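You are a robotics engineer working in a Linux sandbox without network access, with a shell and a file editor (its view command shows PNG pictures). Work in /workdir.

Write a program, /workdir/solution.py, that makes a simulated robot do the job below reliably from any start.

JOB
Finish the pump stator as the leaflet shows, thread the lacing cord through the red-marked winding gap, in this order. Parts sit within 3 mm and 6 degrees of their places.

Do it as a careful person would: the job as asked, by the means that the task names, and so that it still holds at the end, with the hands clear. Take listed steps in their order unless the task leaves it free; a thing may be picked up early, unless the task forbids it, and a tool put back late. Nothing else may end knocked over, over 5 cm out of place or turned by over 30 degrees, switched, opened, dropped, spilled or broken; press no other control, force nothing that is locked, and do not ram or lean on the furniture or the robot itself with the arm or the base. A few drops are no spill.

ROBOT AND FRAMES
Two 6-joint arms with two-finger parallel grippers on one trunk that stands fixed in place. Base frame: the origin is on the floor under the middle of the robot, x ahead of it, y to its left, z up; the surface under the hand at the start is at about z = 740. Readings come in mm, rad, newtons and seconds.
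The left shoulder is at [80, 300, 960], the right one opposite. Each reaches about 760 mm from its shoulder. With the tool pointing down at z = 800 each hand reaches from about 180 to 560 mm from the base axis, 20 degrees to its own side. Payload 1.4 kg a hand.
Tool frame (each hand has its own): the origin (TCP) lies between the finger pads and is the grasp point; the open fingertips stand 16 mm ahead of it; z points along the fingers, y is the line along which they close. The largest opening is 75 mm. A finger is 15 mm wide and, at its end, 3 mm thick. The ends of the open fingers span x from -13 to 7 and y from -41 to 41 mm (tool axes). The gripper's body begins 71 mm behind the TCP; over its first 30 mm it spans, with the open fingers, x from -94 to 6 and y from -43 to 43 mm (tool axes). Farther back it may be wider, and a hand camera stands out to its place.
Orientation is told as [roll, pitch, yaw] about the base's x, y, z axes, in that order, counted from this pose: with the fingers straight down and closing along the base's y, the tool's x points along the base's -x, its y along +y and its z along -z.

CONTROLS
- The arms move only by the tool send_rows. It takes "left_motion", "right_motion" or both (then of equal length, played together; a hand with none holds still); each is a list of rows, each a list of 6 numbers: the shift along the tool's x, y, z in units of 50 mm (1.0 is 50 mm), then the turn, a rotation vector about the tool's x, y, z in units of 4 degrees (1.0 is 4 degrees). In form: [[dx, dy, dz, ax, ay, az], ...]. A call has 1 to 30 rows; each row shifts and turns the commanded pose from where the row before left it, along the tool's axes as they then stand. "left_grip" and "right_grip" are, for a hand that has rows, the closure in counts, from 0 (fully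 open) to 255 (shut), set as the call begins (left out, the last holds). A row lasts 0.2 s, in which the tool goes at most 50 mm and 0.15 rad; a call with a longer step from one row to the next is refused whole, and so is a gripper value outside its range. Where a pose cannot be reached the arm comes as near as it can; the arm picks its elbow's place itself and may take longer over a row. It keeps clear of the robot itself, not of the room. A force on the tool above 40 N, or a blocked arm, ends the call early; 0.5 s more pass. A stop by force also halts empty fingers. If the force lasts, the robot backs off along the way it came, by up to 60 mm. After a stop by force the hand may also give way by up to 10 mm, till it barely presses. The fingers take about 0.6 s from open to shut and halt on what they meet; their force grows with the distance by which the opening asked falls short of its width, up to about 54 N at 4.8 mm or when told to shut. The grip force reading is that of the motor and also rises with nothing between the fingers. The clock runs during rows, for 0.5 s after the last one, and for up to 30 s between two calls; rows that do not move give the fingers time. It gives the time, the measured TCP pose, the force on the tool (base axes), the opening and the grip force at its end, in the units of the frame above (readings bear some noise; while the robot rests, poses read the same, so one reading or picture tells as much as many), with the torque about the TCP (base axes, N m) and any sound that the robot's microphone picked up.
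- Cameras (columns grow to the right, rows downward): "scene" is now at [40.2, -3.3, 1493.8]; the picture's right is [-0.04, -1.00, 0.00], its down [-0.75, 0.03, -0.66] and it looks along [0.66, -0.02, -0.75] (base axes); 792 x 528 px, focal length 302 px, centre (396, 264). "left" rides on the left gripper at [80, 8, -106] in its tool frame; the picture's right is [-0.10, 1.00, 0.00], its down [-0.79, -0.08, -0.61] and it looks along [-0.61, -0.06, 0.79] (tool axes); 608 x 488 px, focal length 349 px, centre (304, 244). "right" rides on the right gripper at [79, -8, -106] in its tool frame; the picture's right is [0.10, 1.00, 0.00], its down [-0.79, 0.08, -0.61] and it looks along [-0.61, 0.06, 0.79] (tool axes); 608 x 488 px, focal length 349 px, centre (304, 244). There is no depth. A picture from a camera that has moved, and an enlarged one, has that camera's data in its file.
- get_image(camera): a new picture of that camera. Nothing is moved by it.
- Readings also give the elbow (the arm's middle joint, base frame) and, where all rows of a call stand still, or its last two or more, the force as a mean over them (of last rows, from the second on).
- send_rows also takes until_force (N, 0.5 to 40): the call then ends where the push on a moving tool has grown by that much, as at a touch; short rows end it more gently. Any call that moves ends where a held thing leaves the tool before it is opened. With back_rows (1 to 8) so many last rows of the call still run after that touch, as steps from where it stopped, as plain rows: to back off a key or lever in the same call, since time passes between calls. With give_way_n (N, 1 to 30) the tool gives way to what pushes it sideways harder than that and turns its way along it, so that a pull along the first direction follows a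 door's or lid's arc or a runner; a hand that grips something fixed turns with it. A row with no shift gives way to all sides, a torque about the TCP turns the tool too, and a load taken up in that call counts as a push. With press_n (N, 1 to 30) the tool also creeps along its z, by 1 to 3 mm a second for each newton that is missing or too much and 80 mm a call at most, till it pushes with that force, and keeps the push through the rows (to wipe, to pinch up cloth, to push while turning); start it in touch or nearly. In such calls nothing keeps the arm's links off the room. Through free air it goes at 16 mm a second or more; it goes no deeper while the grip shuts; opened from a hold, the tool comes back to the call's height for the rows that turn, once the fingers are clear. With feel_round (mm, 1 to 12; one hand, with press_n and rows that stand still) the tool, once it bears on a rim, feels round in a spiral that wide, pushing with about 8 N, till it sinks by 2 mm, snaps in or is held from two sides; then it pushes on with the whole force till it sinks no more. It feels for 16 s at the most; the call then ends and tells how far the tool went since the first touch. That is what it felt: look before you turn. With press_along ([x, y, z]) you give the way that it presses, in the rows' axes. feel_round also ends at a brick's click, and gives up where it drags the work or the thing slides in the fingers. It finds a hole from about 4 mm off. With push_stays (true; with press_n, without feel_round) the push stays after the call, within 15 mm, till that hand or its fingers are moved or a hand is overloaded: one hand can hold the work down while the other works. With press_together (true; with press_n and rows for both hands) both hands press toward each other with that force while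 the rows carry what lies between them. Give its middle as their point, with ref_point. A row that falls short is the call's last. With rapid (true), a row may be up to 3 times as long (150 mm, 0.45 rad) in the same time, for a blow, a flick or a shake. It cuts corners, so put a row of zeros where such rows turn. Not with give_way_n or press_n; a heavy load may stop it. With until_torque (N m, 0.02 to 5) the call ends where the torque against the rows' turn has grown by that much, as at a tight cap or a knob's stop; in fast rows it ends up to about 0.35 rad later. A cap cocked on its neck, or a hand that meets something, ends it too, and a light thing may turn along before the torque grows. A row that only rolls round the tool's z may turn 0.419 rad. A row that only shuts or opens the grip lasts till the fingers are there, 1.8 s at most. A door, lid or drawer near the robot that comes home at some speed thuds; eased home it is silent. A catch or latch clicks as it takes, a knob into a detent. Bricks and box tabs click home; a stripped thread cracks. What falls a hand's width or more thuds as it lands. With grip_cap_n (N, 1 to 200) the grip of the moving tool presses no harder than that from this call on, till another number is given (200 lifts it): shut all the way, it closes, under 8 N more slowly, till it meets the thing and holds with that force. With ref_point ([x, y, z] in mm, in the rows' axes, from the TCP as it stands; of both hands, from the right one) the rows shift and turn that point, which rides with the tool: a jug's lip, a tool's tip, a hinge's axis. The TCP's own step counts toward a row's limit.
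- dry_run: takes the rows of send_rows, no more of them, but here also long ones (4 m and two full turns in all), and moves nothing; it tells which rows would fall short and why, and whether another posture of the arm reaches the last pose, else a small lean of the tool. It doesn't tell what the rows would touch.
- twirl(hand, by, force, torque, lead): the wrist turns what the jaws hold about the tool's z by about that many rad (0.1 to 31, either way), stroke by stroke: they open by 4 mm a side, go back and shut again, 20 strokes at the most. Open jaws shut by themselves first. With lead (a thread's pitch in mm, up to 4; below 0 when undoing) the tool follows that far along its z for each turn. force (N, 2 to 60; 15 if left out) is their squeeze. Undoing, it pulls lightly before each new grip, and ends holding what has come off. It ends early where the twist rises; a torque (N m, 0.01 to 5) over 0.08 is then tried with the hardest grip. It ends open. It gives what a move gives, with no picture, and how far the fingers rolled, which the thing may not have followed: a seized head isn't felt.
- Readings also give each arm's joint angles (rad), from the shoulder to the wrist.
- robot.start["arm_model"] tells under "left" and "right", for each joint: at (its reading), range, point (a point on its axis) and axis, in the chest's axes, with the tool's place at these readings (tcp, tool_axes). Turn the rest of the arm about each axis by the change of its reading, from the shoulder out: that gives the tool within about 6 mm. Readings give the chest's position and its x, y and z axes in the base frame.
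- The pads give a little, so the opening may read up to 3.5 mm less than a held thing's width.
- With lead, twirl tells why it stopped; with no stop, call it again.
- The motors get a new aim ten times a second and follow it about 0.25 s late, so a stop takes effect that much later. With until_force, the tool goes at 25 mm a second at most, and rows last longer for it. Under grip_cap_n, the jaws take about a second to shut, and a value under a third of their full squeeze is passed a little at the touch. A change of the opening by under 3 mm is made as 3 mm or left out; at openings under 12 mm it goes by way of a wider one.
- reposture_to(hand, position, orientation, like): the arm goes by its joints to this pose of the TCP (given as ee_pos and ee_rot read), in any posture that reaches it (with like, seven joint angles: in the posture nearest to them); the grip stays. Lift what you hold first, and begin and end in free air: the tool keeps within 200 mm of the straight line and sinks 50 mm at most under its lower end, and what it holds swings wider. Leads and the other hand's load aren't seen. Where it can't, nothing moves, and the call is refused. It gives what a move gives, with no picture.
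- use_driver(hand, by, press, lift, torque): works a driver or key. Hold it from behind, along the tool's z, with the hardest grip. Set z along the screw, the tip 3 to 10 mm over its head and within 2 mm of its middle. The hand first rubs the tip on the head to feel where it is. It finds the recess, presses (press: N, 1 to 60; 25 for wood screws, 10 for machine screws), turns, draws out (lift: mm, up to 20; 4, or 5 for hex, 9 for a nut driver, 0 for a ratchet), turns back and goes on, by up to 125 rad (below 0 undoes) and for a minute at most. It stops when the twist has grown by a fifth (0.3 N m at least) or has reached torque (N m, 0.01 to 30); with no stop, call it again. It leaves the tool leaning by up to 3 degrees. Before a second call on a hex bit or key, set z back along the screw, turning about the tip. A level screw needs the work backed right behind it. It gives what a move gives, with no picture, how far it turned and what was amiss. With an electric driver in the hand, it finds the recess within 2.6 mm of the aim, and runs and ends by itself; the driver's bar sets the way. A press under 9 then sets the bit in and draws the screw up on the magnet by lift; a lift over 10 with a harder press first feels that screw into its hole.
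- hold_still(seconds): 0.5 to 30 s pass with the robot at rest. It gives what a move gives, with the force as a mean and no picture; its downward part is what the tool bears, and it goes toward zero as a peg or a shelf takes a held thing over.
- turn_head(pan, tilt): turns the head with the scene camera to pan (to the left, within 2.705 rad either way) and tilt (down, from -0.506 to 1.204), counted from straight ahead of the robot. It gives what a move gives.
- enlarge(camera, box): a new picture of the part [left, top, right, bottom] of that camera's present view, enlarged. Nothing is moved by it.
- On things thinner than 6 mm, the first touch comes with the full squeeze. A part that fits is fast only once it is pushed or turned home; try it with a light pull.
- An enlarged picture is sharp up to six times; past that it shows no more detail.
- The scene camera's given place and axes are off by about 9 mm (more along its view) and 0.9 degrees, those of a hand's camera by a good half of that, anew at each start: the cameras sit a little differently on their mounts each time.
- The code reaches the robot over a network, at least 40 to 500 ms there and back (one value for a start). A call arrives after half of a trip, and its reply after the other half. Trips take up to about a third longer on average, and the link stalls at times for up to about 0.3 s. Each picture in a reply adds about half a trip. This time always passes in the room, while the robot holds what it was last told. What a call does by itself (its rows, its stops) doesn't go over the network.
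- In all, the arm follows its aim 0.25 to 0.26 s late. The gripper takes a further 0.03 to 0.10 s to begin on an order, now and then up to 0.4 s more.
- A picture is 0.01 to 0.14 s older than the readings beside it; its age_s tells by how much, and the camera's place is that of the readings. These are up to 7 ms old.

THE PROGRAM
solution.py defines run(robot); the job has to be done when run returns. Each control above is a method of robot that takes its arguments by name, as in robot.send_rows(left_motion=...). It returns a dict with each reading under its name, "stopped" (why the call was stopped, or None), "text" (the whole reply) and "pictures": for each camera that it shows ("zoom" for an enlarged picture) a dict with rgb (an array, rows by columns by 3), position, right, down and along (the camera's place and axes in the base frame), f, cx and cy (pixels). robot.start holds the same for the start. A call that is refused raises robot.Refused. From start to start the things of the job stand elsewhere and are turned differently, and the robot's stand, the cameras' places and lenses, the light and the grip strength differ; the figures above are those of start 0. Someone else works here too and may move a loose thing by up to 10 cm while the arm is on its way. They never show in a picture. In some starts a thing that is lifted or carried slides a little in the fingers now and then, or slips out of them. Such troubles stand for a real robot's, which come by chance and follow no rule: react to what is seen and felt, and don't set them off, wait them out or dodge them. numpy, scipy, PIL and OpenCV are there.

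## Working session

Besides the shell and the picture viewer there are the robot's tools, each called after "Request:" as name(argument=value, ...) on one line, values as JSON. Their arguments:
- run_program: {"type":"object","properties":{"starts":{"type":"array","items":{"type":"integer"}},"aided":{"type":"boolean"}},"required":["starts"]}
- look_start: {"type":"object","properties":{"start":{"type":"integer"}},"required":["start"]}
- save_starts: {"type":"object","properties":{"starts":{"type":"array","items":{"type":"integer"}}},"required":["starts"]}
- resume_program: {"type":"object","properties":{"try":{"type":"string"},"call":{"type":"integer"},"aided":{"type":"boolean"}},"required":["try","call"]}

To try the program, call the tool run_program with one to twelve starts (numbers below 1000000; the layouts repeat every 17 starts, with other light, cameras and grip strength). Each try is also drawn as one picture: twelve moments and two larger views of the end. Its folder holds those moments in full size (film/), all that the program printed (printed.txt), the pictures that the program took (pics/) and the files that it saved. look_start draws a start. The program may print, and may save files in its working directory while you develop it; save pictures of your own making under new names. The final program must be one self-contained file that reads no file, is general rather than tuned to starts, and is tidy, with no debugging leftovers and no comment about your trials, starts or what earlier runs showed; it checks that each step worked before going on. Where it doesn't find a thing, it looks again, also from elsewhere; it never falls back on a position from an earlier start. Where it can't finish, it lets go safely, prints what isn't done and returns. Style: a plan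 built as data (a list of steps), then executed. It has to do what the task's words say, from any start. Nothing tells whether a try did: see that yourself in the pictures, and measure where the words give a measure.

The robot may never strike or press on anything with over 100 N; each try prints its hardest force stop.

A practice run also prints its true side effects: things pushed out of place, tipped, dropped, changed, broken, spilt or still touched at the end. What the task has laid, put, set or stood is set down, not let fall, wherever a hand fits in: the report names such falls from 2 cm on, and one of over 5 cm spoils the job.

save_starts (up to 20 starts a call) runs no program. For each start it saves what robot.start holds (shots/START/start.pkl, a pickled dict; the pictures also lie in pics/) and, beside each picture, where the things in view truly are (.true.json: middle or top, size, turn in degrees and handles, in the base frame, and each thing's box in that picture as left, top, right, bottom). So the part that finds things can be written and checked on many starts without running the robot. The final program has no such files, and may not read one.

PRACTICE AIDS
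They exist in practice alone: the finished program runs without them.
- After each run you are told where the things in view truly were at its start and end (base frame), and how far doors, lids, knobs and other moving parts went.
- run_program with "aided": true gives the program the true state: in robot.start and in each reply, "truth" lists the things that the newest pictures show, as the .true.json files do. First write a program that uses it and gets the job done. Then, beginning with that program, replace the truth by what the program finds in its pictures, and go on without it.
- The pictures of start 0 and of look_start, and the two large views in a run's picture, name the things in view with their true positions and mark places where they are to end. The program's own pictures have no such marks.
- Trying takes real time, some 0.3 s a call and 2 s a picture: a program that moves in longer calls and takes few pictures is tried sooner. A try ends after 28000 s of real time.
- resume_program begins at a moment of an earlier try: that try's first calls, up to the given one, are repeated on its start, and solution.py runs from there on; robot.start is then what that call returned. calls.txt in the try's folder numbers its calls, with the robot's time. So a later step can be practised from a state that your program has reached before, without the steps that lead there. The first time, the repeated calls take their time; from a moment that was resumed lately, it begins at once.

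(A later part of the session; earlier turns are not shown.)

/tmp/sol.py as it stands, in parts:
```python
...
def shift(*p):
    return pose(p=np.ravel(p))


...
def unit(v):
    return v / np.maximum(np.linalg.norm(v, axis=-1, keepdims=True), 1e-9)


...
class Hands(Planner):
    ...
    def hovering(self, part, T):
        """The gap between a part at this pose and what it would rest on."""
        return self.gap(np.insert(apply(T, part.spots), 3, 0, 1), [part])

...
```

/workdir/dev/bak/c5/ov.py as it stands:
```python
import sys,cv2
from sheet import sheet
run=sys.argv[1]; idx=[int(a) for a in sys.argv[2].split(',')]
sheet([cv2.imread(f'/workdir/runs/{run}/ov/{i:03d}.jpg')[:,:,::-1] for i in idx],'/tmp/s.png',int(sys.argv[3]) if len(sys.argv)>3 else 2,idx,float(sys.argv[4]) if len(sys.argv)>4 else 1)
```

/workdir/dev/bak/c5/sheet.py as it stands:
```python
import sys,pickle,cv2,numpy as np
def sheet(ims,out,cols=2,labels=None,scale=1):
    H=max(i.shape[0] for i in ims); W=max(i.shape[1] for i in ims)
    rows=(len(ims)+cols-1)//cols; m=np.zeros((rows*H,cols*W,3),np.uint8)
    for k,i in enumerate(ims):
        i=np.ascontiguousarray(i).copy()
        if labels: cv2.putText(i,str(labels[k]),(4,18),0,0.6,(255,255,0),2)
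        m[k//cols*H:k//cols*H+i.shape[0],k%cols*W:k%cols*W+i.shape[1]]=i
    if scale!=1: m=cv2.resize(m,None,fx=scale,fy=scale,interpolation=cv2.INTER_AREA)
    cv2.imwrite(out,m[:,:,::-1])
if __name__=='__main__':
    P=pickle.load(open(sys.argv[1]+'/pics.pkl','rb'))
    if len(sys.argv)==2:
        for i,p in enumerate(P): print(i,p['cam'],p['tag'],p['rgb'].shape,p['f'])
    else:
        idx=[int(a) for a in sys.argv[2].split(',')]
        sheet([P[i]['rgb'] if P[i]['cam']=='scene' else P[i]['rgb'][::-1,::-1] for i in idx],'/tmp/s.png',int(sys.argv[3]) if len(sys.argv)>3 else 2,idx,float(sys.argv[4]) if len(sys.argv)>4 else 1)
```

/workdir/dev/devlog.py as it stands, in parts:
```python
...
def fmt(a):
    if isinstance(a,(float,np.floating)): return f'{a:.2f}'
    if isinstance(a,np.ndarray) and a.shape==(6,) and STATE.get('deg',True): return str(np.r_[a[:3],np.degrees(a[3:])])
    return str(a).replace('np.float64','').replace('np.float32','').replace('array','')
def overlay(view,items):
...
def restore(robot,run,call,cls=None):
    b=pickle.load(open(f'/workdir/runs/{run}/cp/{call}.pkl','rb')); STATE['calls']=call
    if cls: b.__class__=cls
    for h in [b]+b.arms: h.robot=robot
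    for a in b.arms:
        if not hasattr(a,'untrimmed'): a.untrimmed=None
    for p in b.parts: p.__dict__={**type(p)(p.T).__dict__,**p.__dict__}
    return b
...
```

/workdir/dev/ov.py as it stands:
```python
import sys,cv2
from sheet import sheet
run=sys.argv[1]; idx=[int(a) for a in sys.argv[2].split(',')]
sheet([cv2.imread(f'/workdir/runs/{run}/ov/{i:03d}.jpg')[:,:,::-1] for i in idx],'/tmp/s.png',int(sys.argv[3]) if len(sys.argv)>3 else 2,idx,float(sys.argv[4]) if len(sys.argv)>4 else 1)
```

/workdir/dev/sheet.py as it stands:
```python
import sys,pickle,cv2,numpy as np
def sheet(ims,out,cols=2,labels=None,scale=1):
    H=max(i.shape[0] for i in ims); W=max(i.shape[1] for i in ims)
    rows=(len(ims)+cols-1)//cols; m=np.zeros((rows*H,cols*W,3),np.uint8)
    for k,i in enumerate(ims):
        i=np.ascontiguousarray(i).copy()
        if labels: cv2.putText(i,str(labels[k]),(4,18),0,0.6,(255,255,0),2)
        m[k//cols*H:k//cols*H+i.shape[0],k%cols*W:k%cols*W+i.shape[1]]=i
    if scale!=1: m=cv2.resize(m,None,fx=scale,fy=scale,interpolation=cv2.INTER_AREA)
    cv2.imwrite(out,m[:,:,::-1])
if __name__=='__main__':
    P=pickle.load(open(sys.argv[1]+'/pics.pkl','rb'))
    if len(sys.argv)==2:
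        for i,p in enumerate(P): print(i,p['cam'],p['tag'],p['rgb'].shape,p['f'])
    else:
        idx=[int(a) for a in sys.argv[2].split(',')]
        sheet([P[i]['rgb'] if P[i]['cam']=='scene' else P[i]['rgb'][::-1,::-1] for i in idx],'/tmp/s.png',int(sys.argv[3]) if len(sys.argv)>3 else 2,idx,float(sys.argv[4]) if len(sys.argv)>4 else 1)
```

```bash
cd /workdir/runs; sed -n '/ov28\]/,/ov29\]/p;/ov46\]/,/ov47\]/p' 023_start33/log.txt | cut -c1-130 | grep -v lying; cd ../dev; ./py ov.py 023_start33 21,23,25,27,28,46 3 0.66
```

```text
  291 c55 t202 look right lacing bodkin 0.43 29 [-0.15  0.6   2.17  0.81  0.1   0.07] [1.31 0.28 1.71] [ov28]
  293 c56 t204   settle [ 0.86  1.2  -0.43] [-2.74 -1.66  0.74] 
  295 c57 t206   settle [-0.93 -0.04 -0.07] [-3.29 -2.16  0.55] 
  295 c57 t206   lead 12.07 [-0.93 -0.04  0.  ] lag [-0.24  0.92 -0.41] [-3.29 -2.16  0.55] 
  296 c58 t207   lead 11.20 [-1.42 -1.07  0.  ] lag [-1.29 -0.14 -2.04] [0.79 0.37 0.77] 
  298 c59 t209   lead 8.09 [-0.14 -0.04  0.  ] lag [-0.86  0.25 -1.44] [2.01 0.99 0.34] 
  300 c60 t210   lead 8.00 [-0.34 -0.35  0.  ] lag [-1.14 -0.08 -3.84] [-0.96 -0.46  1.  ] 
  302 c61 t212   lead 7.80 [-0.24 -0.35  0.  ] lag [-1.24 -0.29 -6.14] [-0.21 -0.62  2.37] 
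  304 c62 t213   lead 7.62 [-0.24 -0.35  0.  ] lag [-1.39 -0.51 -8.47] [ 0.18 -0.28  3.44] 
  306 c63 t214   lead 7.42 [-0.34 -0.15  0.  ] lag [ -1.64  -0.52 -10.77] [1.47 0.1  4.81] 
  470 c90 t315 look right lacing bodkin 0.58 52 [-0.93  0.45 -1.95  0.33 -0.37  0.08] [1.54 1.23 1.95] [ov46]
  473 c91 t317   settle [-0.52  0.35 -1.77] [-0.92 -0.94  1.03] 
  474 c92 t319   settle [-0.22 -0.06 -0.48] [-0.88 -0.69  0.94] 
  474 c92 t319   lead 12.48 [-0.22 -0.06  0.  ] lag [-0.64  0.23 -1.89] [-0.88 -0.69  0.94] 
  476 c93 t320   lead 10.28 [-0.52 -0.06  0.  ] lag [-1.08  0.19 -2.2 ] [0.24 0.44 0.79] 
  478 c94 t322   lead 9.50 [-0.63  0.25  0.  ] lag [-1.5   0.46 -3.91] [ 0.07 -0.13  2.04] 
  480 c95 t323   lead 9.30 [-0.43 -0.16  0.  ] lag [-1.67  0.2  -6.22] [ 0.94 -0.05  3.17] 
  483 c96 t324   lead 4.89 [-2.31 -1.41  0.  ] lag [-3.81 -1.15 -4.31] [-0.04 -0.87  1.78] 
  486 c97 t326   lead 4.66 [-2.02 -1.51  0.  ] lag [-4.9  -2.09 -6.57] [2.65 0.56 2.82] 
  489 c98 t328   lead 4.51 [-2.32 -1.    0.  ] lag [-6.49 -2.51 -8.86] [-2.72 -2.06  2.83] 
  491 c99 t329   lead 4.49 [-2.11 -1.4   0.  ] lag [ -7.75  -3.56 -11.27] [-0.04 -0.7   3.42] 
  494 c100 t330   lead 4.38 [-2.11 -1.18  0.  ] lag [ -9.02  -4.18 -13.66] [1.88 0.46 5.48] 
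```

View /tmp/s.png

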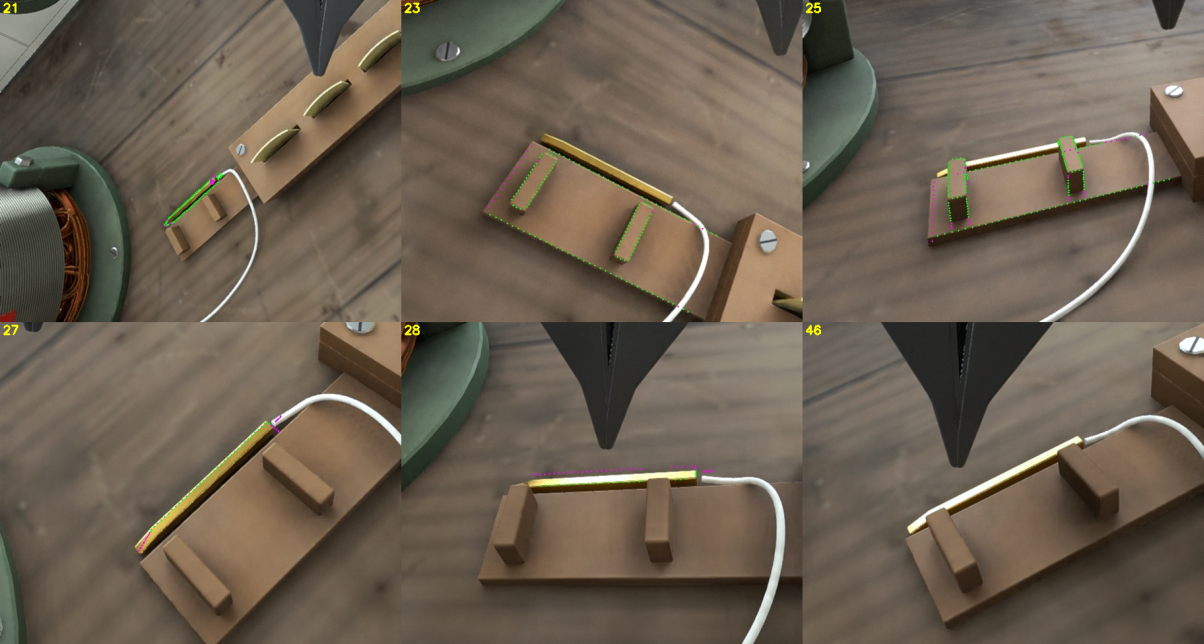

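```bash
cd /workdir/dev; cat > /tmp/t.py <<'E'
import devlog,pickle
devlog.STATE['offline']=True
from job import *
b=devlog.restore(None,'023_start33',48,Job)
part=b.parts[-1]; print(part.T.round(2),part.centre,b.racks[-3:])
level = unit(np.cross(Z, part.T[:3, 2]))
for way in (level,-level):
    print(way,[round(b.hovering(part, shift(way * d + Z * (2 + d / 4)) @ part.T),1) for d in range(2, 29, 2)])
E
./py /tmp/t.py | sed 's/np.float64//g'; sed -n '56,68p' ../runs/023_start33/calls.txt; ls ../runs/023_start33/ ../runs/023_start33/film; ./lg 023_start20 "===== 17" 30 200 | grep -v "CHECKP"
```

```text
[[   0.01    1.      0.01  -52.84]
 [  -0.      0.01   -1.   -120.58]
 [  -1.      0.01    0.    -93.47]
 [   0.      0.      0.      1.  ]] [ -52.67 -149.58  -93.37] [(array([ -69.78, -163.55,  -93.  ]), array([14, 44,  2])), (array([ -69.78, -168.55,  -88.  ]), array([10,  3,  7])), (array([ -69.78, -128.55,  -88.  ]), array([10,  3,  7]))]
[ 1.    0.01 -0.  ] [(2.5), (3.0), (3.5), (4.0), (4.5), (5.0), (5.5), (6.0), (6.5), (7.0), (7.5), (8.0), (8.5), (9.0)]
[-1.   -0.01  0.  ] [(-1.5), (-1.0), (-1.5), (-2.8), (-2.9), (-2.9), (-2.9), (-2.9), (-2.9), (-2.9), (-2.9), (-2.9), (-2.9), (-1.6)]
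56 204.1 s send_rows
57 205.8 s send_rows
58 207.2 s send_rows
59 208.7 s send_rows
60 210.1 s send_rows
61 211.6 s send_rows
62 213.0 s send_rows
63 214.5 s send_rows
64 218.0 s send_rows
65 221.1 s send_rows
66 226.9 s send_rows
67 227.3 s enlarge
68 230.5 s enlarge
../runs/023_start33/:
calls.txt
cp
film
film.png
log.txt
ov
pics
printed.txt
solution.py

../runs/023_start33/film:
00_0s.png
01_42s.png
02_73s.png
03_112s.png
04_161s.png
05_254s.png
06_320s.png
07_454s.png
08_580s.png
09_805s.png
10_948s.png
11_1089s.png
  122 c33 t92 ===== 17 finding the bodkin MB 373 
  130 c34 t92 lying lacing bodkin [((0.25), (0.53), ([ 48., -55., -87.]), ([-0.74,  0.67, -0.  ])), ((0.27), (0.44), ([ -57., -147.,  -87.]), ([-0.06, -1.  ,  0.  ])), ((0.23), (0.47), ([ -57., -148.,
  130 c34 t92 vantage right 0.90 1 [-92.23   4.74 213.09] 
  139 c36 t106 rests 0.72 163 [-1.26 -0.88  1.14 -0.06 -0.07  0.29] [ov14]
  149 c36 t106 study [(0, (0.43), (0.56), ([ -57.3, -145. ,  -88.6]), ([1.  , 0.  , 0.03])), (0, (0.82), (0.95), ([ -54.9, -145.6,  -92.9]), ([ 0.01, -1.  ,  0.06])), (0, (0.43), (0.56), ([ -57.4, -14
  149 c36 t106 vantage right 0.16 41 [-171.92   14.12  143.11] 
  164 c38 t120 rests 0.76 152 [-1.33 -3.37 -0.29 -0.09  0.03  0.39] [ov16]
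  167 c38 t120 study [((1.12), (0.49), (0.61), ([ -56. , -145.4,  -89.3]), ([-0.01,  1.  , -0.  ])), ((1.11), (0.49), (0.61), ([ -56. , -145.4,  -89.3]), ([ 0.01, -1.  , -0.  ])), ((0.72), (0.4), (0.3
  167 c38 t120 TRUTH lacing bodkin [ -56. -147.  -89.] t90 y-94 
  167 c38 t120 ===== 18 bodkin in the marked gap MB 373 
  181 c38 t120 chain 66.70 [('right', 96), ('left', 47), ('right', 20)] 9.00 
  183 c38 t120 fingering 77 -2.63 right [ 0.28  0.   -0.96] [0. 0. 0. 0. 0. 0.] 
  183 c38 t120 vantage right 0.85 2 [-123.1   -50.62  160.88] 
  200 c40 t141 look right lacing bodkin 0.88 75 [-1.98 -1.41 -1.89 -0.11  0.83  0.67] [0.96 0.48 1.22] [ov18]
  209 c44 t148 look right lacing bodkin 0.60 74 [ 0.15 -1.24  1.52 -0.67  0.28 -0.7 ] [0.69 0.32 0.98] [ov19]
  237 c56 t170 lying lacing bodkin [((0.27), (0.51), ([ 46., -53., -87.]), ([-0.71,  0.7 , -0.  ])), ((0.29), (0.46), ([ -58., -147.,  -87.]), ([ 0., -1., -0.])), ((0.21), (0.48), ([160., -28., -87.])
  237 c56 t170 vantage right 0.95 10 [-47.28   4.61 204.89] 
  245 c58 t177 rests 0.75 130 [-6.31  3.44  3.24 -0.03 -0.01  0.73] [ov21]
  254 c58 t177 study [(0, (0.4), (0.41), ([ -58.8, -146.4,  -88.2]), ([ 1., -0.,  0.])), (0, (0.61), (0.64), ([ -58. , -144.9,  -88.7]), ([-0.  , -1.  ,  0.01])), (0, (0.44), (0.47), ([ -58.8, -146.3,
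  254 c58 t177 vantage right 0.77 41 [-151.69   20.43  120.98] 
  264 c60 t189 rests 0.81 158 [-1.5  -3.37 -0.36 -0.1   0.03  0.41] [ov23]
  267 c60 t189 study [((0.9), (0.52), (0.61), ([ -58. , -145. ,  -88.4]), ([0., 1., 0.])), ((0.9), (0.52), (0.61), ([ -58. , -145. ,  -88.4]), ([-0., -1.,  0.])), ((0.73), (0.35), (0.37), ([ -58.3, -1
  267 c60 t189 TRUTH lacing bodkin [ -58. -147.  -89.] t90 y-90 
  270 c60 t189 chain 66.86 [('right', 96), ('left', 47), ('right', 20)] 9.00 
  272 c60 t189 fingering 70 -2.63 right [ 0.28  0.   -0.96] [0. 0. 0. 0. 0. 0.] 
  272 c60 t189 vantage right 0.88 25 [ 11.68  69.   172.73] 
  284 c62 t202 look right lacing bodkin 0.96 110 [-0.72 -2.27 -0.18 -0.14  2.4   0.13] [0.18 0.61 2.35] [ov25]
  289 c65 t206 look right lacing bodkin 0.70 80 [-0.12 -0.05 -0.75  0.14 -0.24 -0.09] [0.7  0.53 1.16] [ov26]
```

```bash
cd /workdir/runs; grep "held\|watched\|SLID\|wide\|closed\|AT " 023_start27/log.txt | sed -n '1,48p' | cut -c1-140
```

```text
  164 c43 t119 closed 0.30 [ 0.79 -0.22  0.8   0.3  -0.24  0.19] [ 1.25 -1.4   0.38] 
  170 c45 t122 held phase separator 0.72 46 [ 0.31 -0.18  0.05 -0.17  0.36  1.56] [ov15]
  196 c49 t132   wide 0.38 24 [ 0.52 -1.39  0.89 -1.76 -0.49  0.36] 
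  196 c49 t132 held phase separator 0.34 22 [ 0.16 -0.54  0.87 -0.88 -0.18  0.09] [ov18]
  199 c50 t132 watched 0.95 126 [-0.64  1.41  0.5   1.06  0.78 -0.37] [ov20]
  213 c56 t141   wide 0.62 39 [0.01 0.   1.47 0.17 0.06 0.08] 
  213 c56 t141 held phase separator 0.54 35 [ 0.12 -0.64  1.06 -1.09 -0.17  0.05] [ov22]
  216 c57 t141 watched 0.95 125 [-0.45  1.06  0.52  1.14  0.87  0.06] [ov24]
  225 c61 t147 held phase separator 0.77 49 [ 0.45 -0.73  1.17 -1.2  -0.35  0.49] [ov26]
  228 c62 t147   wide 0.79 0.71 -> 0.81 0.71 [-0.73  0.96  0.54  1.06  1.26 -0.27] 
  228 c62 t147 watched 0.79 103 [-0.57  1.09  0.45  1.2   1.08 -0.09] [ov28]
  228 c62 t147 AT 5.02 [-0.11 -1.3   0.  ] 
  234 c64 t150   wide 0.85 53 [ 0.45 -0.82  1.44  0.1   0.24  1.04] 
  234 c64 t150 SLID 
  234 c64 t150 held phase separator 0.85 53 [ 0.45 -0.82  1.44  0.1   0.24  1.04] [ov30]
  236 c65 t150 watched 0.97 126 [-0.79  1.16  0.15 -0.    0.15 -0.02] [ov32]
  236 c65 t150 AT 4.40 [-0.47 -1.31  0.  ] 
  241 c67 t153 held phase separator 0.87 53 [ 0.04 -0.09 -0.02 -0.16  0.02  0.21] [ov34]
  243 c68 t153 watched 0.88 115 [-0.86  1.38  0.12 -0.    0.11 -0.12] [ov36]
  243 c68 t153 AT 2.80 [-0.73 -1.02  0.  ] 
  248 c70 t155 held phase separator 0.84 51 [ 0.05 -0.06 -0.06 -0.1   0.02  0.27] [ov38]
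  251 c71 t155 watched 0.90 117 [-0.79  1.29  0.16 -0.06  0.12 -0.04] [ov40]
  251 c71 t155 AT 2.63 [-0.62 -0.64  0.  ] 
  259 c76 t162 held phase separator 0.76 22 [-0.13 -0.02  0.   -0.02  0.18  0.15] [ov42]
  261 c77 t162 watched 0.94 59 [-0.78  1.2  -0.17  0.31  0.02 -0.39] [ov44]
  274 c83 t169 held phase separator 0.89 25 [-0.07 -0.03  0.01 -0.03  0.14  0.23] [ov46]
  276 c84 t169   wide 0.83 0.64 -> 0.90 0.64 [-0.78  1.04 -0.02 -0.06 -0.01 -0.2 ] 
  276 c84 t169 watched 0.83 52 [-0.69  1.14  0.01  0.07 -0.01 -0.26] [ov48]
  411 c131 t260 closed 0.50 [-0.09 -0.47 -0.78 -0.25  0.05 -0.08] [ 1.46 -1.03  0.52] 
  417 c133 t262 held phase separator 0.72 74 [-0.65  0.48  0.66  0.37  1.08 -0.45] [ov69]
  441 c137 t271 held phase separator 1.00 105 [-0.59  0.35  0.4   0.4   0.82 -0.24] [ov72]
  445 c138 t271 watched 0.95 115 [-1.1  -1.73  1.07 -0.45 -0.3  -0.19] [ov74]
  458 c144 t280 held phase separator 0.89 93 [-0.59  0.41  0.49  0.41  0.92 -0.42] [ov76]
  461 c145 t280 watched 0.88 104 [-1.42 -2.71  0.84  0.16 -0.77  0.86] [ov78]
  466 c147 t283 held phase separator 0.84 87 [-0.59  0.37  0.56  0.24  0.95 -0.5 ] [ov80]
  469 c148 t283   wide 0.84 0.71 -> 0.88 0.72 [-1.05 -2.59  0.85 -0.71 -0.32 -0.36] 
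  469 c148 t283 watched 0.84 99 [-1.19 -2.35  0.94 -0.73 -0.15 -0.35] [ov82]
  469 c148 t283 AT 4.24 [ 0.32 -2.75  0.  ] 
  475 c150 t286 held phase separator 0.87 90 [-0.56  0.48  0.66  0.38  0.93 -0.58] [ov84]
  478 c151 t286   wide 0.85 0.72 -> 0.85 0.75 [-1.55 -2.87  1.   -0.01 -0.86  1.1 ] 
  478 c151 t286 watched 0.85 99 [-1.67 -2.98  1.04 -0.07 -0.71  0.53] [ov86]
  478 c151 t286 SLID by watcher 
  478 c151 t286 AT 5.60 [-0.3  -0.49  0.  ] 
  497 c158 t295   wide 0.41 9 [ 0.34  0.81  0.14  0.56 -0.31 -0.09] 
  497 c158 t295 held phase separator 0.61 14 [ 0.23  0.04  0.01  0.01 -0.18 -0.07] [ov88]
  500 c159 t295   wide 0.67 0.61 -> 0.81 0.63 [ 0.16  0.18  0.15 -0.9   0.81 -0.85] 
  500 c159 t295 watched 0.67 30 [-0.81 -1.36  0.45 -0.14  0.13  0.12] [ov90]
  513 c164 t302   wide 0.27 4 [ 0.32  0.8   0.13  0.56 -0.32 -0.01] 
```

```bash
cd /workdir/dev; ls; wc -l *.py; cat geom.py vision.py
```

```text
__pycache__
arm.py
ba.py
bak
bench.py
body.py
build.py
calfit.py
calmodel.py
dbg.py
devlog.py
drive.json
drive.py
e1.py
e10.py
e11.py
e12.py
e2.py
e3.py
e4.py
e5.py
e6.py
e7.py
e8.py
e9.py
ed.py
eyes.py
feas.py
feas2.py
fing.py
geom.py
grips.py
hands.py
header.txt
job.py
kin.py
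lace.py
lg
off.py
old_grips.py
old_work.py
ov.py
py
reach.py
resid.py
shapes.py
sheet.py
vision.py
work.py
xl.py
   215 arm.py
    41 ba.py
   124 bench.py
   113 body.py
    30 build.py
    19 calfit.py
    43 calmodel.py
    14 dbg.py
    84 devlog.py
    27 drive.py
    19 e1.py
    11 e10.py
    37 e11.py
    13 e12.py
    23 e2.py
    23 e3.py
    26 e4.py
    35 e5.py
    37 e6.py
    29 e7.py
    57 e8.py
    41 e9.py
     4 ed.py
   221 eyes.py
    35 feas.py
    26 feas2.py
    28 fing.py
   117 geom.py
   256 grips.py
   273 hands.py
   106 job.py
    40 kin.py
   123 lace.py
    29 off.py
    38 old_grips.py
    74 old_work.py
     4 ov.py
    37 reach.py
    29 resid.py
   299 shapes.py
    17 sheet.py
   289 vision.py
   170 work.py
    56 xl.py
  3332 total
import collections
import functools
import heapq
import itertools

import cv2
import numpy as np
from scipy.spatial.transform import Rotation

# ---------------------------------------------------------------- geometry

X, Y, Z = np.eye(3)
HERE = np.eye(4)
POINTING_DOWN = np.diag([-1.0, 1.0, -1.0])


def rot(vector):
    return cv2.Rodrigues(np.asarray(vector, float))[0]


def rotvec(R):
    return Rotation.from_matrix(R).as_rotvec()


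def pose(R=np.eye(3), p=(0, 0, 0)):
    T = np.eye(4)
    T[:3, :3], T[:3, 3] = R, p
    return T


def shift(*p):
    return pose(p=np.ravel(p))


def turn(axis, degrees):
    return pose(rot(np.asarray(axis) * np.radians(degrees)))


def inv(T):
    return pose(T[:3, :3].T, -T[:3, :3].T @ T[:3, 3])


def squared(T):
    """T with the rounding errors taken out of its axes."""
    return pose(Rotation.from_matrix(T[:3, :3]).as_matrix(), T[:3, 3])


def apply(T, points):
    return np.asarray(points, float) @ T[:3, :3].T + T[:3, 3]


def unit(v):
    return v / np.maximum(np.linalg.norm(v, axis=-1, keepdims=True), 1e-9)


def nudged(T, twist):
    """T shifted by twist[:3] and turned about its own origin by twist[3:], in the outer axes."""
    return pose(rot(twist[3:]) @ T[:3, :3], T[:3, 3] + twist[:3])


def twist_to(A, B):
    return np.r_[B[:3, 3] - A[:3, 3], rotvec(B[:3, :3] @ A[:3, :3].T)]


def apart(A, B):
    """Distance (mm) and angle (degrees) between two poses."""
    twist = twist_to(A, B)
    return np.linalg.norm(twist[:3]), np.degrees(np.linalg.norm(twist[3:]))


def tool_axes(heading, tilt):
    """The tool leaning from straight down by tilt toward heading (degrees), closing level."""
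    return turn(Z, heading) @ turn(Y, -tilt) @ pose(POINTING_DOWN)


def headed(way):
    """A frame with x along this way and y level."""
    level = unit(np.cross(Z, way))
    return pose(np.column_stack([way, level, np.cross(way, level)]))


def station(angle, radius=0.0, z=0.0):
    """A frame on the stator: x points outward, y along the circle, z up."""
    return turn(Z, angle) @ shift(radius, 0, z)


def spread(mm, degrees):
    return np.r_[np.ones(3) * mm, np.ones(3) * np.radians(degrees)]


def cross_matrix(v):
    return np.cross(np.eye(3), v)


def leverage(T, point):
    """How a pose at this point, fixed to frame T, moves with a twist in T's own axes."""
    R = T[:3, :3]
    return np.block([[R, -cross_matrix(point - T[:3, 3]) @ R], [np.zeros((3, 3)), R]])


def box_distance(points, middle, half):
    beyond = np.abs(points - middle) - half
    return np.linalg.norm(np.maximum(beyond, 0), axis=-1) + np.minimum(beyond.max(-1), 0)


def rod_distance(points, a, b, radius):
    a, way = np.asarray(a, float), np.subtract(b, a)
    along = np.clip((points - a) @ way / (way @ way), 0, 1)
    return np.linalg.norm(points - a - along[..., None] * way, axis=-1) - radius


def box_corners(middle, half):
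    return middle + np.array([(x, y, z) for x in (-1, 1) for y in (-1, 1) for z in (-1, 1)]) * half


def line(a, b, step):
    return np.linspace(a, b, int(np.linalg.norm(np.subtract(b, a)) / step) + 2)
from geom import *

# ---------------------------------------------------------------- fitting outlines to pictures

# A cue weighs the logarithms of red, green and blue so that the inside of an edge scores high.
DARK, DIM = (-0.6, -0.25, -0.15), (-1.6, -0.2, -0.2)
RED, BLUE, YELLOW = (1.3, -1.3, 0), (-0.8, 0, 0.8), (0, 1.0, -1.0)
GREEN, COPPER, WHITE, EITHER = (-1.5, 1.5, 0), (0.8, 0, -0.8), (-0.6, 0, 0.8), (0, 0, 0)


class View:
    """A picture with its camera's pose (x right, y down, z along)."""

    def __init__(self, picture, T=None):
        self.rgb = np.asarray(picture["rgb"])
        self.plain = self.rgb.astype(np.float32)
        self.log = np.log(self.plain + 12)
        self.f, self.centre = picture["f"], np.array([picture["cx"], picture["cy"]]) - 0.5
        axes = np.column_stack([picture[k] for k in ("right", "down", "along")])
        self.told = pose(Rotation.from_matrix(axes).as_matrix(), picture["position"])
        self.T = self.told if T is None else T
        self.size = np.array(self.rgb.shape[1::-1])
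        self.screens = []
        self.slopes, self.blurred = {}, {}

    def project(self, points):
        local = apply(inv(self.T), points)
        depth = np.maximum(local[..., 2], 1.0)
        return self.centre + self.f * local[..., :2] / depth[..., None], depth

    def ray(self, pixel):
        xy = (np.asarray(pixel, float) - self.centre) / self.f
        return unit(np.concatenate([xy, np.ones_like(xy[..., :1])], -1) @ self.T[:3, :3].T)

    def at_height(self, pixel, z):
        ray, eye = self.ray(pixel), self.T[:3, 3]
        return eye + ray * ((z - eye[2]) / ray[..., 2])[..., None]

    def frames(self, points, border=4):
        pixels, depth = self.project(points)
        return ((pixels > border) & (pixels < self.size - 1 - border)).all(-1) & (depth > 20)

    def shows(self, points):
        shown = self.frames(points)
        for screen in self.screens:
            shown[shown] = ~hidden(points[shown], self.T[:3, 3], screen)
        return shown


def hidden(points, eye, solid):
    """Which of the points have something solid on the way to the eye."""
    if not len(points):
        return np.zeros(0, bool)
    span = np.linalg.norm(eye - points, axis=1)
    steps = np.r_[np.arange(2, 20, 1.5), np.arange(20, 150, 3.0), np.arange(150, 420, 9.0)]
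    steps = steps[steps < span.max() - 20]
    spots = points[:, None] + unit(eye - points)[:, None] * steps[:, None]
    return (solid(spots.reshape(-1, 3)).reshape(spots.shape[:2]) & (steps < span[:, None] - 20)).any(1)


def sample(image, pixels):
    flat = pixels.reshape(-1, pixels.shape[-2], 2).astype(np.float32)
    values = cv2.remap(image, flat, None, cv2.INTER_LINEAR, borderMode=cv2.BORDER_REPLICATE)
    return values.reshape(pixels.shape[:-1] + image.shape[2:])


def edge(a, b, outward, cue, step=1.5):
    """Rows of point, direction, outward direction and cue along a straight edge."""
    a, b = np.asarray(a, float), np.asarray(b, float)
    count = max(1, int(np.linalg.norm(b - a) / step))
    points = a + (b - a) * ((np.arange(count) + 0.5) / count)[:, None]
    return np.hstack([points, np.tile(np.r_[unit(b - a), outward, cue], (count, 1))])


def arc(radius, z, outward, cue, step, span=(0, 360), centre=(0, 0)):
    """The same along a level arc; outward is given as (radial, upward)."""
    count = max(1, int(np.radians(span[1] - span[0]) * radius / step))
    angles = np.radians(span[0] + (span[1] - span[0]) * (np.arange(count) + 0.5) / count)
    radial = np.c_[np.cos(angles), np.sin(angles), np.zeros(count)]
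    return np.hstack([radial * radius + np.r_[centre, z], np.cross(Z, radial),
                      radial * outward[0] + Z * outward[1], np.tile(cue, (count, 1))])


def moved(T, edges):
    R = T[:3, :3]
    return np.hstack([apply(T, edges[:, :3]), edges[:, 3:6] @ R.T, edges[:, 6:9] @ R.T, edges[:, 9:]])


def flanks(eye, centre, radius, low, high, cue, step=1.5):
    """The two contour lines of an upright cylinder."""
    toward = np.r_[eye[:2] - centre[:2], 0]
    lean = radius / np.linalg.norm(toward)
    rows = []
    for side in (-1, 1):
        normal = unit(toward) * lean + side * np.cross(Z, unit(toward)) * np.sqrt(max(1 - lean ** 2, 0))
        foot = np.r_[centre[:2], 0] + normal * radius
        rows.append(edge(foot + Z * low, foot + Z * high, normal, cue, step))
    return np.vstack(rows)


def contour(corners, eye, cue, steps=(1.2, 0.6)):
    """The contour of the convex body with these corners; steps are for long and for short edges."""
    middle = corners.mean(0)
    sight = unit(middle - eye)
    across = unit(np.cross(sight, (0.31, 0.52, 0.8)))
    rays = corners - eye
    flat = np.c_[rays @ across, rays @ np.cross(sight, across)] / (rays @ sight)[:, None]
    ring = corners[cv2.convexHull((flat * 1000).astype(np.float32), returnPoints=False)[:, 0]]
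    rows = []
    for a, b in zip(ring, np.roll(ring, -1, 0)):
        outward = unit(np.cross(a - eye, b - eye))
        rows.append(edge(a, b, outward * np.sign(outward @ (a - middle)), cue, steps[int(np.linalg.norm(b - a) < 12)]))
    return np.vstack(rows)


def outline(pieces, eye, cue):
    """The outline of several convex bodies together."""
    contours = [contour(corners, eye, cue) for corners in pieces]
    rows = np.vstack(contours)
    beside = rows[:, :3] + 0.15 * rows[:, 6:9] - eye
    return rows[~np.any([(beside @ each[:, 6:9].T < 0).all(1) for each in contours], 0)]


def image_edges(view, edges):
    """Pixels of edge points and their outward unit normals in the picture."""
    pixels, depth = view.project(edges[:, :3])
    along = unit(view.project(edges[:, :3] + 0.1 * edges[:, 3:6])[0] - pixels)
    normals = np.c_[along[:, 1], -along[:, 0]]
    outward = view.project(edges[:, :3] + 0.1 * edges[:, 6:9])[0] - pixels
    return pixels, normals * np.where((normals * outward).sum(1) < 0, -1, 1)[:, None], depth


def contrast(difference, cues):
    """How well a step in colour (inside less outside) suits each edge's cue."""
    signed = np.einsum("n...c,nc->n...", difference, cues)
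    unsigned = np.abs(difference).mean(-1)
    free = ~cues.any(1).reshape((-1,) + (1,) * (signed.ndim - 1))
    return np.maximum(np.where(free, unsigned, signed), 0)


def saturated(strength):
    return strength / (strength + 0.25)


def falls(profile):
    """The drop from inside to outside at each place along profiles across edges."""
    return (2 * (profile[:, 2:-4] + profile[:, 1:-5] - profile[:, 4:-2] - profile[:, 5:-1])
            + profile[:, :-6] - profile[:, 6:]) / 5


def seek_edges(view, edges, reach):
    """For each edge point, the offset (pixels) to the likeliest step within reach, and its strength."""
    pixels, normals, _ = image_edges(view, edges)
    pitch = max(0.5, reach / 12)
    half = int(np.ceil(reach / pitch)) + 18
    offsets = np.arange(-half, half + 1) * pitch
    along = np.c_[normals[:, 1], -normals[:, 0]]
    lines = pixels[:, None] + normals[:, None] * offsets[:, None]
    profile = sum(sample(view.plain, lines + along[:, None] * k) for k in (-2, -1, 0, 1, 2)) / 5
    steps = contrast(falls(np.log(profile + 12)), edges[:, 9:])
    # The soft border of a shadow goes on falling to both sides; a true edge does not.
    steps = saturated(np.maximum(steps[:, 10:-10] - np.minimum(steps[:, :-20], steps[:, 20:]), 0))
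    profile, offsets = profile[:, 10:-10], offsets[13:-13]
    here = steps[:, 4:-4]
    merit = here * (here >= steps[:, 3:-5]) * (here > steps[:, 5:-3]) * np.exp(-0.5 * (offsets[4:-4] / (0.6 * reach)) ** 2)
    rows, best = np.arange(len(edges)), merit.argmax(1) + 4
    strength = np.where(merit.max(1) > 0, steps[rows, best], 0)
    # Logarithms draw an edge toward its darker side, so its exact place is read from plain values.
    drops = falls(profile)
    drops = np.einsum("nkc,nc->nk", drops, unit(drops[rows, best]))
    for _ in range(3):
        best = best - 1 + np.argmax([drops[rows, best + k] for k in (-1, 0, 1)], 0)
    a, b, c = (drops[rows, best + k] for k in (-1, 0, 1))
    fine = 0.5 * (a - c) / np.minimum(a - 2 * b + c, -1e-6)
    return offsets[best] + np.clip(fine, -0.5, 0.5) * pitch, strength


def seen_edges(shape, T, view):
    """The edges of a shape at pose T that the view shows, in the shape's frame."""
    eye = apply(inv(T), view.T[:3, 3])
    edges = shape.edges(eye)
    edges = edges[np.abs((unit(eye - edges[:, :3]) * edges[:, 3:6]).sum(1)) < 0.95]
    return edges[view.shows(apply(T, edges[:, :3]))]


# A fitted pose, the share of its edges that were found, their number, the pose's covariance,
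# and a finer measure than the share by which to compare fits.
Fit = collections.namedtuple("Fit", "T share count covariance merit", defaults=(0.0, 0, None, 0.0))


def refine(shape, views, T, doubt, reaches=(10, 6, 4, 2.5, 2), prior=None):
    """Pull the shape's edges onto the pictures' edges; doubt tells how far it may stray from prior."""
    prior = T if prior is None else prior
    stiffness = np.diag(1 / doubt ** 2) if doubt.ndim == 1 else np.linalg.inv(doubt)
    result = Fit(T)
    for reach in reaches:
        matches = []
        for view in views:
            local = seen_edges(shape, T, view)
            if len(local) >= 4:
                edges = moved(T, local)
                pixels, normals, _ = image_edges(view, edges)
                offsets, strength = seek_edges(view, edges, reach)
                matches.append((view, local[:, :3], normals, (pixels * normals).sum(1) + offsets, strength))
        if not matches:
            return result
        strength = np.concatenate([match[4] for match in matches])
        for scale in (reach, reach / 2, reach / 3, max(reach / 5, 0.5)):
            rows, misses = [], []
            for view, local, normals, found, _ in matches:
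                points = apply(T, local)
                pixels, depth = view.project(points)
                lean = -(normals * (pixels - view.centre)).sum(1) / view.f
                push = (np.c_[normals, lean] @ view.T[:3, :3].T) * (view.f / depth)[:, None]
                rows.append(np.hstack([push, np.cross(points - T[:3, 3], push)]))
                misses.append(found - (pixels * normals).sum(1))
            rows, misses = np.vstack(rows), np.concatenate(misses)
            weights = np.where(strength > 0.15, strength, 0) / (1 + (misses / scale) ** 2) ** 2
            weights = weights / max(1.5, reach / 2) ** 2
            normal = rows.T @ (rows * weights[:, None]) + stiffness
            T = nudged(T, np.linalg.solve(normal, rows.T @ (misses * weights) + stiffness @ twist_to(T, prior)))
        good = (strength > 0.2) & (np.abs(misses) < 1.2)
        merit = (np.minimum(strength / 0.4, 1) / (1 + misses ** 2)).sum() / (len(misses) + 4)
        result = Fit(T, good.mean(), int(good.sum()), np.linalg.inv(normal), merit)
    return result


def slide(shape, view, T, reach, blur=1.5):
    """Shift the shape across the picture, by up to reach pixels, to where its edges suit best."""
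    edges = seen_edges(shape, T, view)
    if len(edges) < 8:
        return 0.0, T
    edges = moved(T, edges[::len(edges) // 250 + 1])
    pixels, normals, depth = image_edges(view, edges)
    if blur not in view.blurred:
        view.blurred[blur] = cv2.GaussianBlur(view.log, (0, 0), blur * 0.7)
    smooth = view.blurred[blur]
    steps = np.arange(-reach, reach + 1, blur * 1.3)
    shifts = np.stack(np.meshgrid(steps, steps), -1).reshape(-1, 2)
    spots, across = pixels[:, None] + shifts, normals[:, None] * blur * 1.2
    suits = saturated(contrast(sample(smooth, spots - across) - sample(smooth, spots + across), edges[:, 9:]))
    score = suits.mean(0) * (1 - 0.15 * (shifts ** 2).sum(1) / reach ** 2)
    best = score.argmax()
    middle = pixels.mean(0)
    way = (view.ray(middle + shifts[best]) - view.ray(middle)) * depth.mean()
    return score[best], shift(way) @ T


def best_fit(shape, views, guesses, stray, prior, doubt, keep=3):
    """Slide the guesses over the first view by up to stray mm, and refine the best of them."""
    view = views[0]
    reach = float(np.clip(stray * view.f / np.linalg.norm(prior[:3, 3] - view.T[:3, 3]), 6, 150))
    blur = max(1.5, reach / 26)
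    slid = sorted((slide(shape, view, guess, reach, blur) for guess in guesses), key=lambda s: -s[0])
    reaches = (5 * blur, 3.5 * blur, 2.5 * blur, 4, 2.5, 2)
    fits = [refine(shape, views, guess, doubt, reaches, prior) for _, guess in slid[:keep]]
    return max(fits, key=lambda fit: fit.merit, default=Fit(prior))


def locate(shape, views, T, doubt, tries=1, keep=3):
    """Find the shape near pose T, from so many guesses."""
    covariance = np.diag(doubt ** 2) if doubt.ndim == 1 else doubt
    sight = unit(T[:3, 3] - views[0].T[:3, 3])
    chance = np.random.default_rng(len(views) + tries)
    guesses = [T]
    for depth in np.linspace(-2, 2, tries - 1) * np.sqrt(sight @ covariance[:3, :3] @ sight):
        guesses.append(nudged(T, np.r_[sight * depth, chance.multivariate_normal(np.zeros(6), covariance)[3:]]))
    return best_fit(shape, views, guesses, 2.5 * np.sqrt(np.diag(covariance)[:3].max()), T, doubt, keep)


def scan(view, edges, middle, count):
    """The scores and level shifts with which these edges suit the picture best."""
    edges = edges[::len(edges) // 90 + 1]
    pixels, normals, _ = image_edges(view, edges)
    cue = tuple(edges[0, 9:])
    if cue not in view.slopes:
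        smooth = cv2.GaussianBlur(view.log @ np.float32(cue), (0, 0), 1.5)
        dx, dy = (cv2.Sobel(smooth, cv2.CV_32F, k, 1 - k)[::2, ::2] / 2 for k in (1, 0))
        steps = [np.maximum(-dx * np.cos(a) - dy * np.sin(a), 0) for a in np.arange(16) * np.pi / 8]
        view.slopes[cue] = [np.pad(saturated(step), 150) for step in steps]
    height, width = np.array(view.slopes[cue][0].shape) - 300
    score = np.zeros((height, width), np.float32)
    ways = np.round(np.arctan2(normals[:, 1], normals[:, 0]) * 8 / np.pi).astype(int) % 16
    corners = np.clip((pixels - view.project(middle)[0]) / 2 + 150, 0, 300).round().astype(int)
    for (column, row), way in zip(corners, ways):
        score += view.slopes[cue][way][row:row + height, column:column + width] / len(ways)
    rows, columns = np.nonzero(score == cv2.dilate(score, np.ones((15, 15), np.uint8)))
    return [(score[rows[k], columns[k]], view.at_height((2 * columns[k], 2 * rows[k]), middle[2]) - middle)
            for k in np.argsort(-score[rows, columns])[:count]]
```

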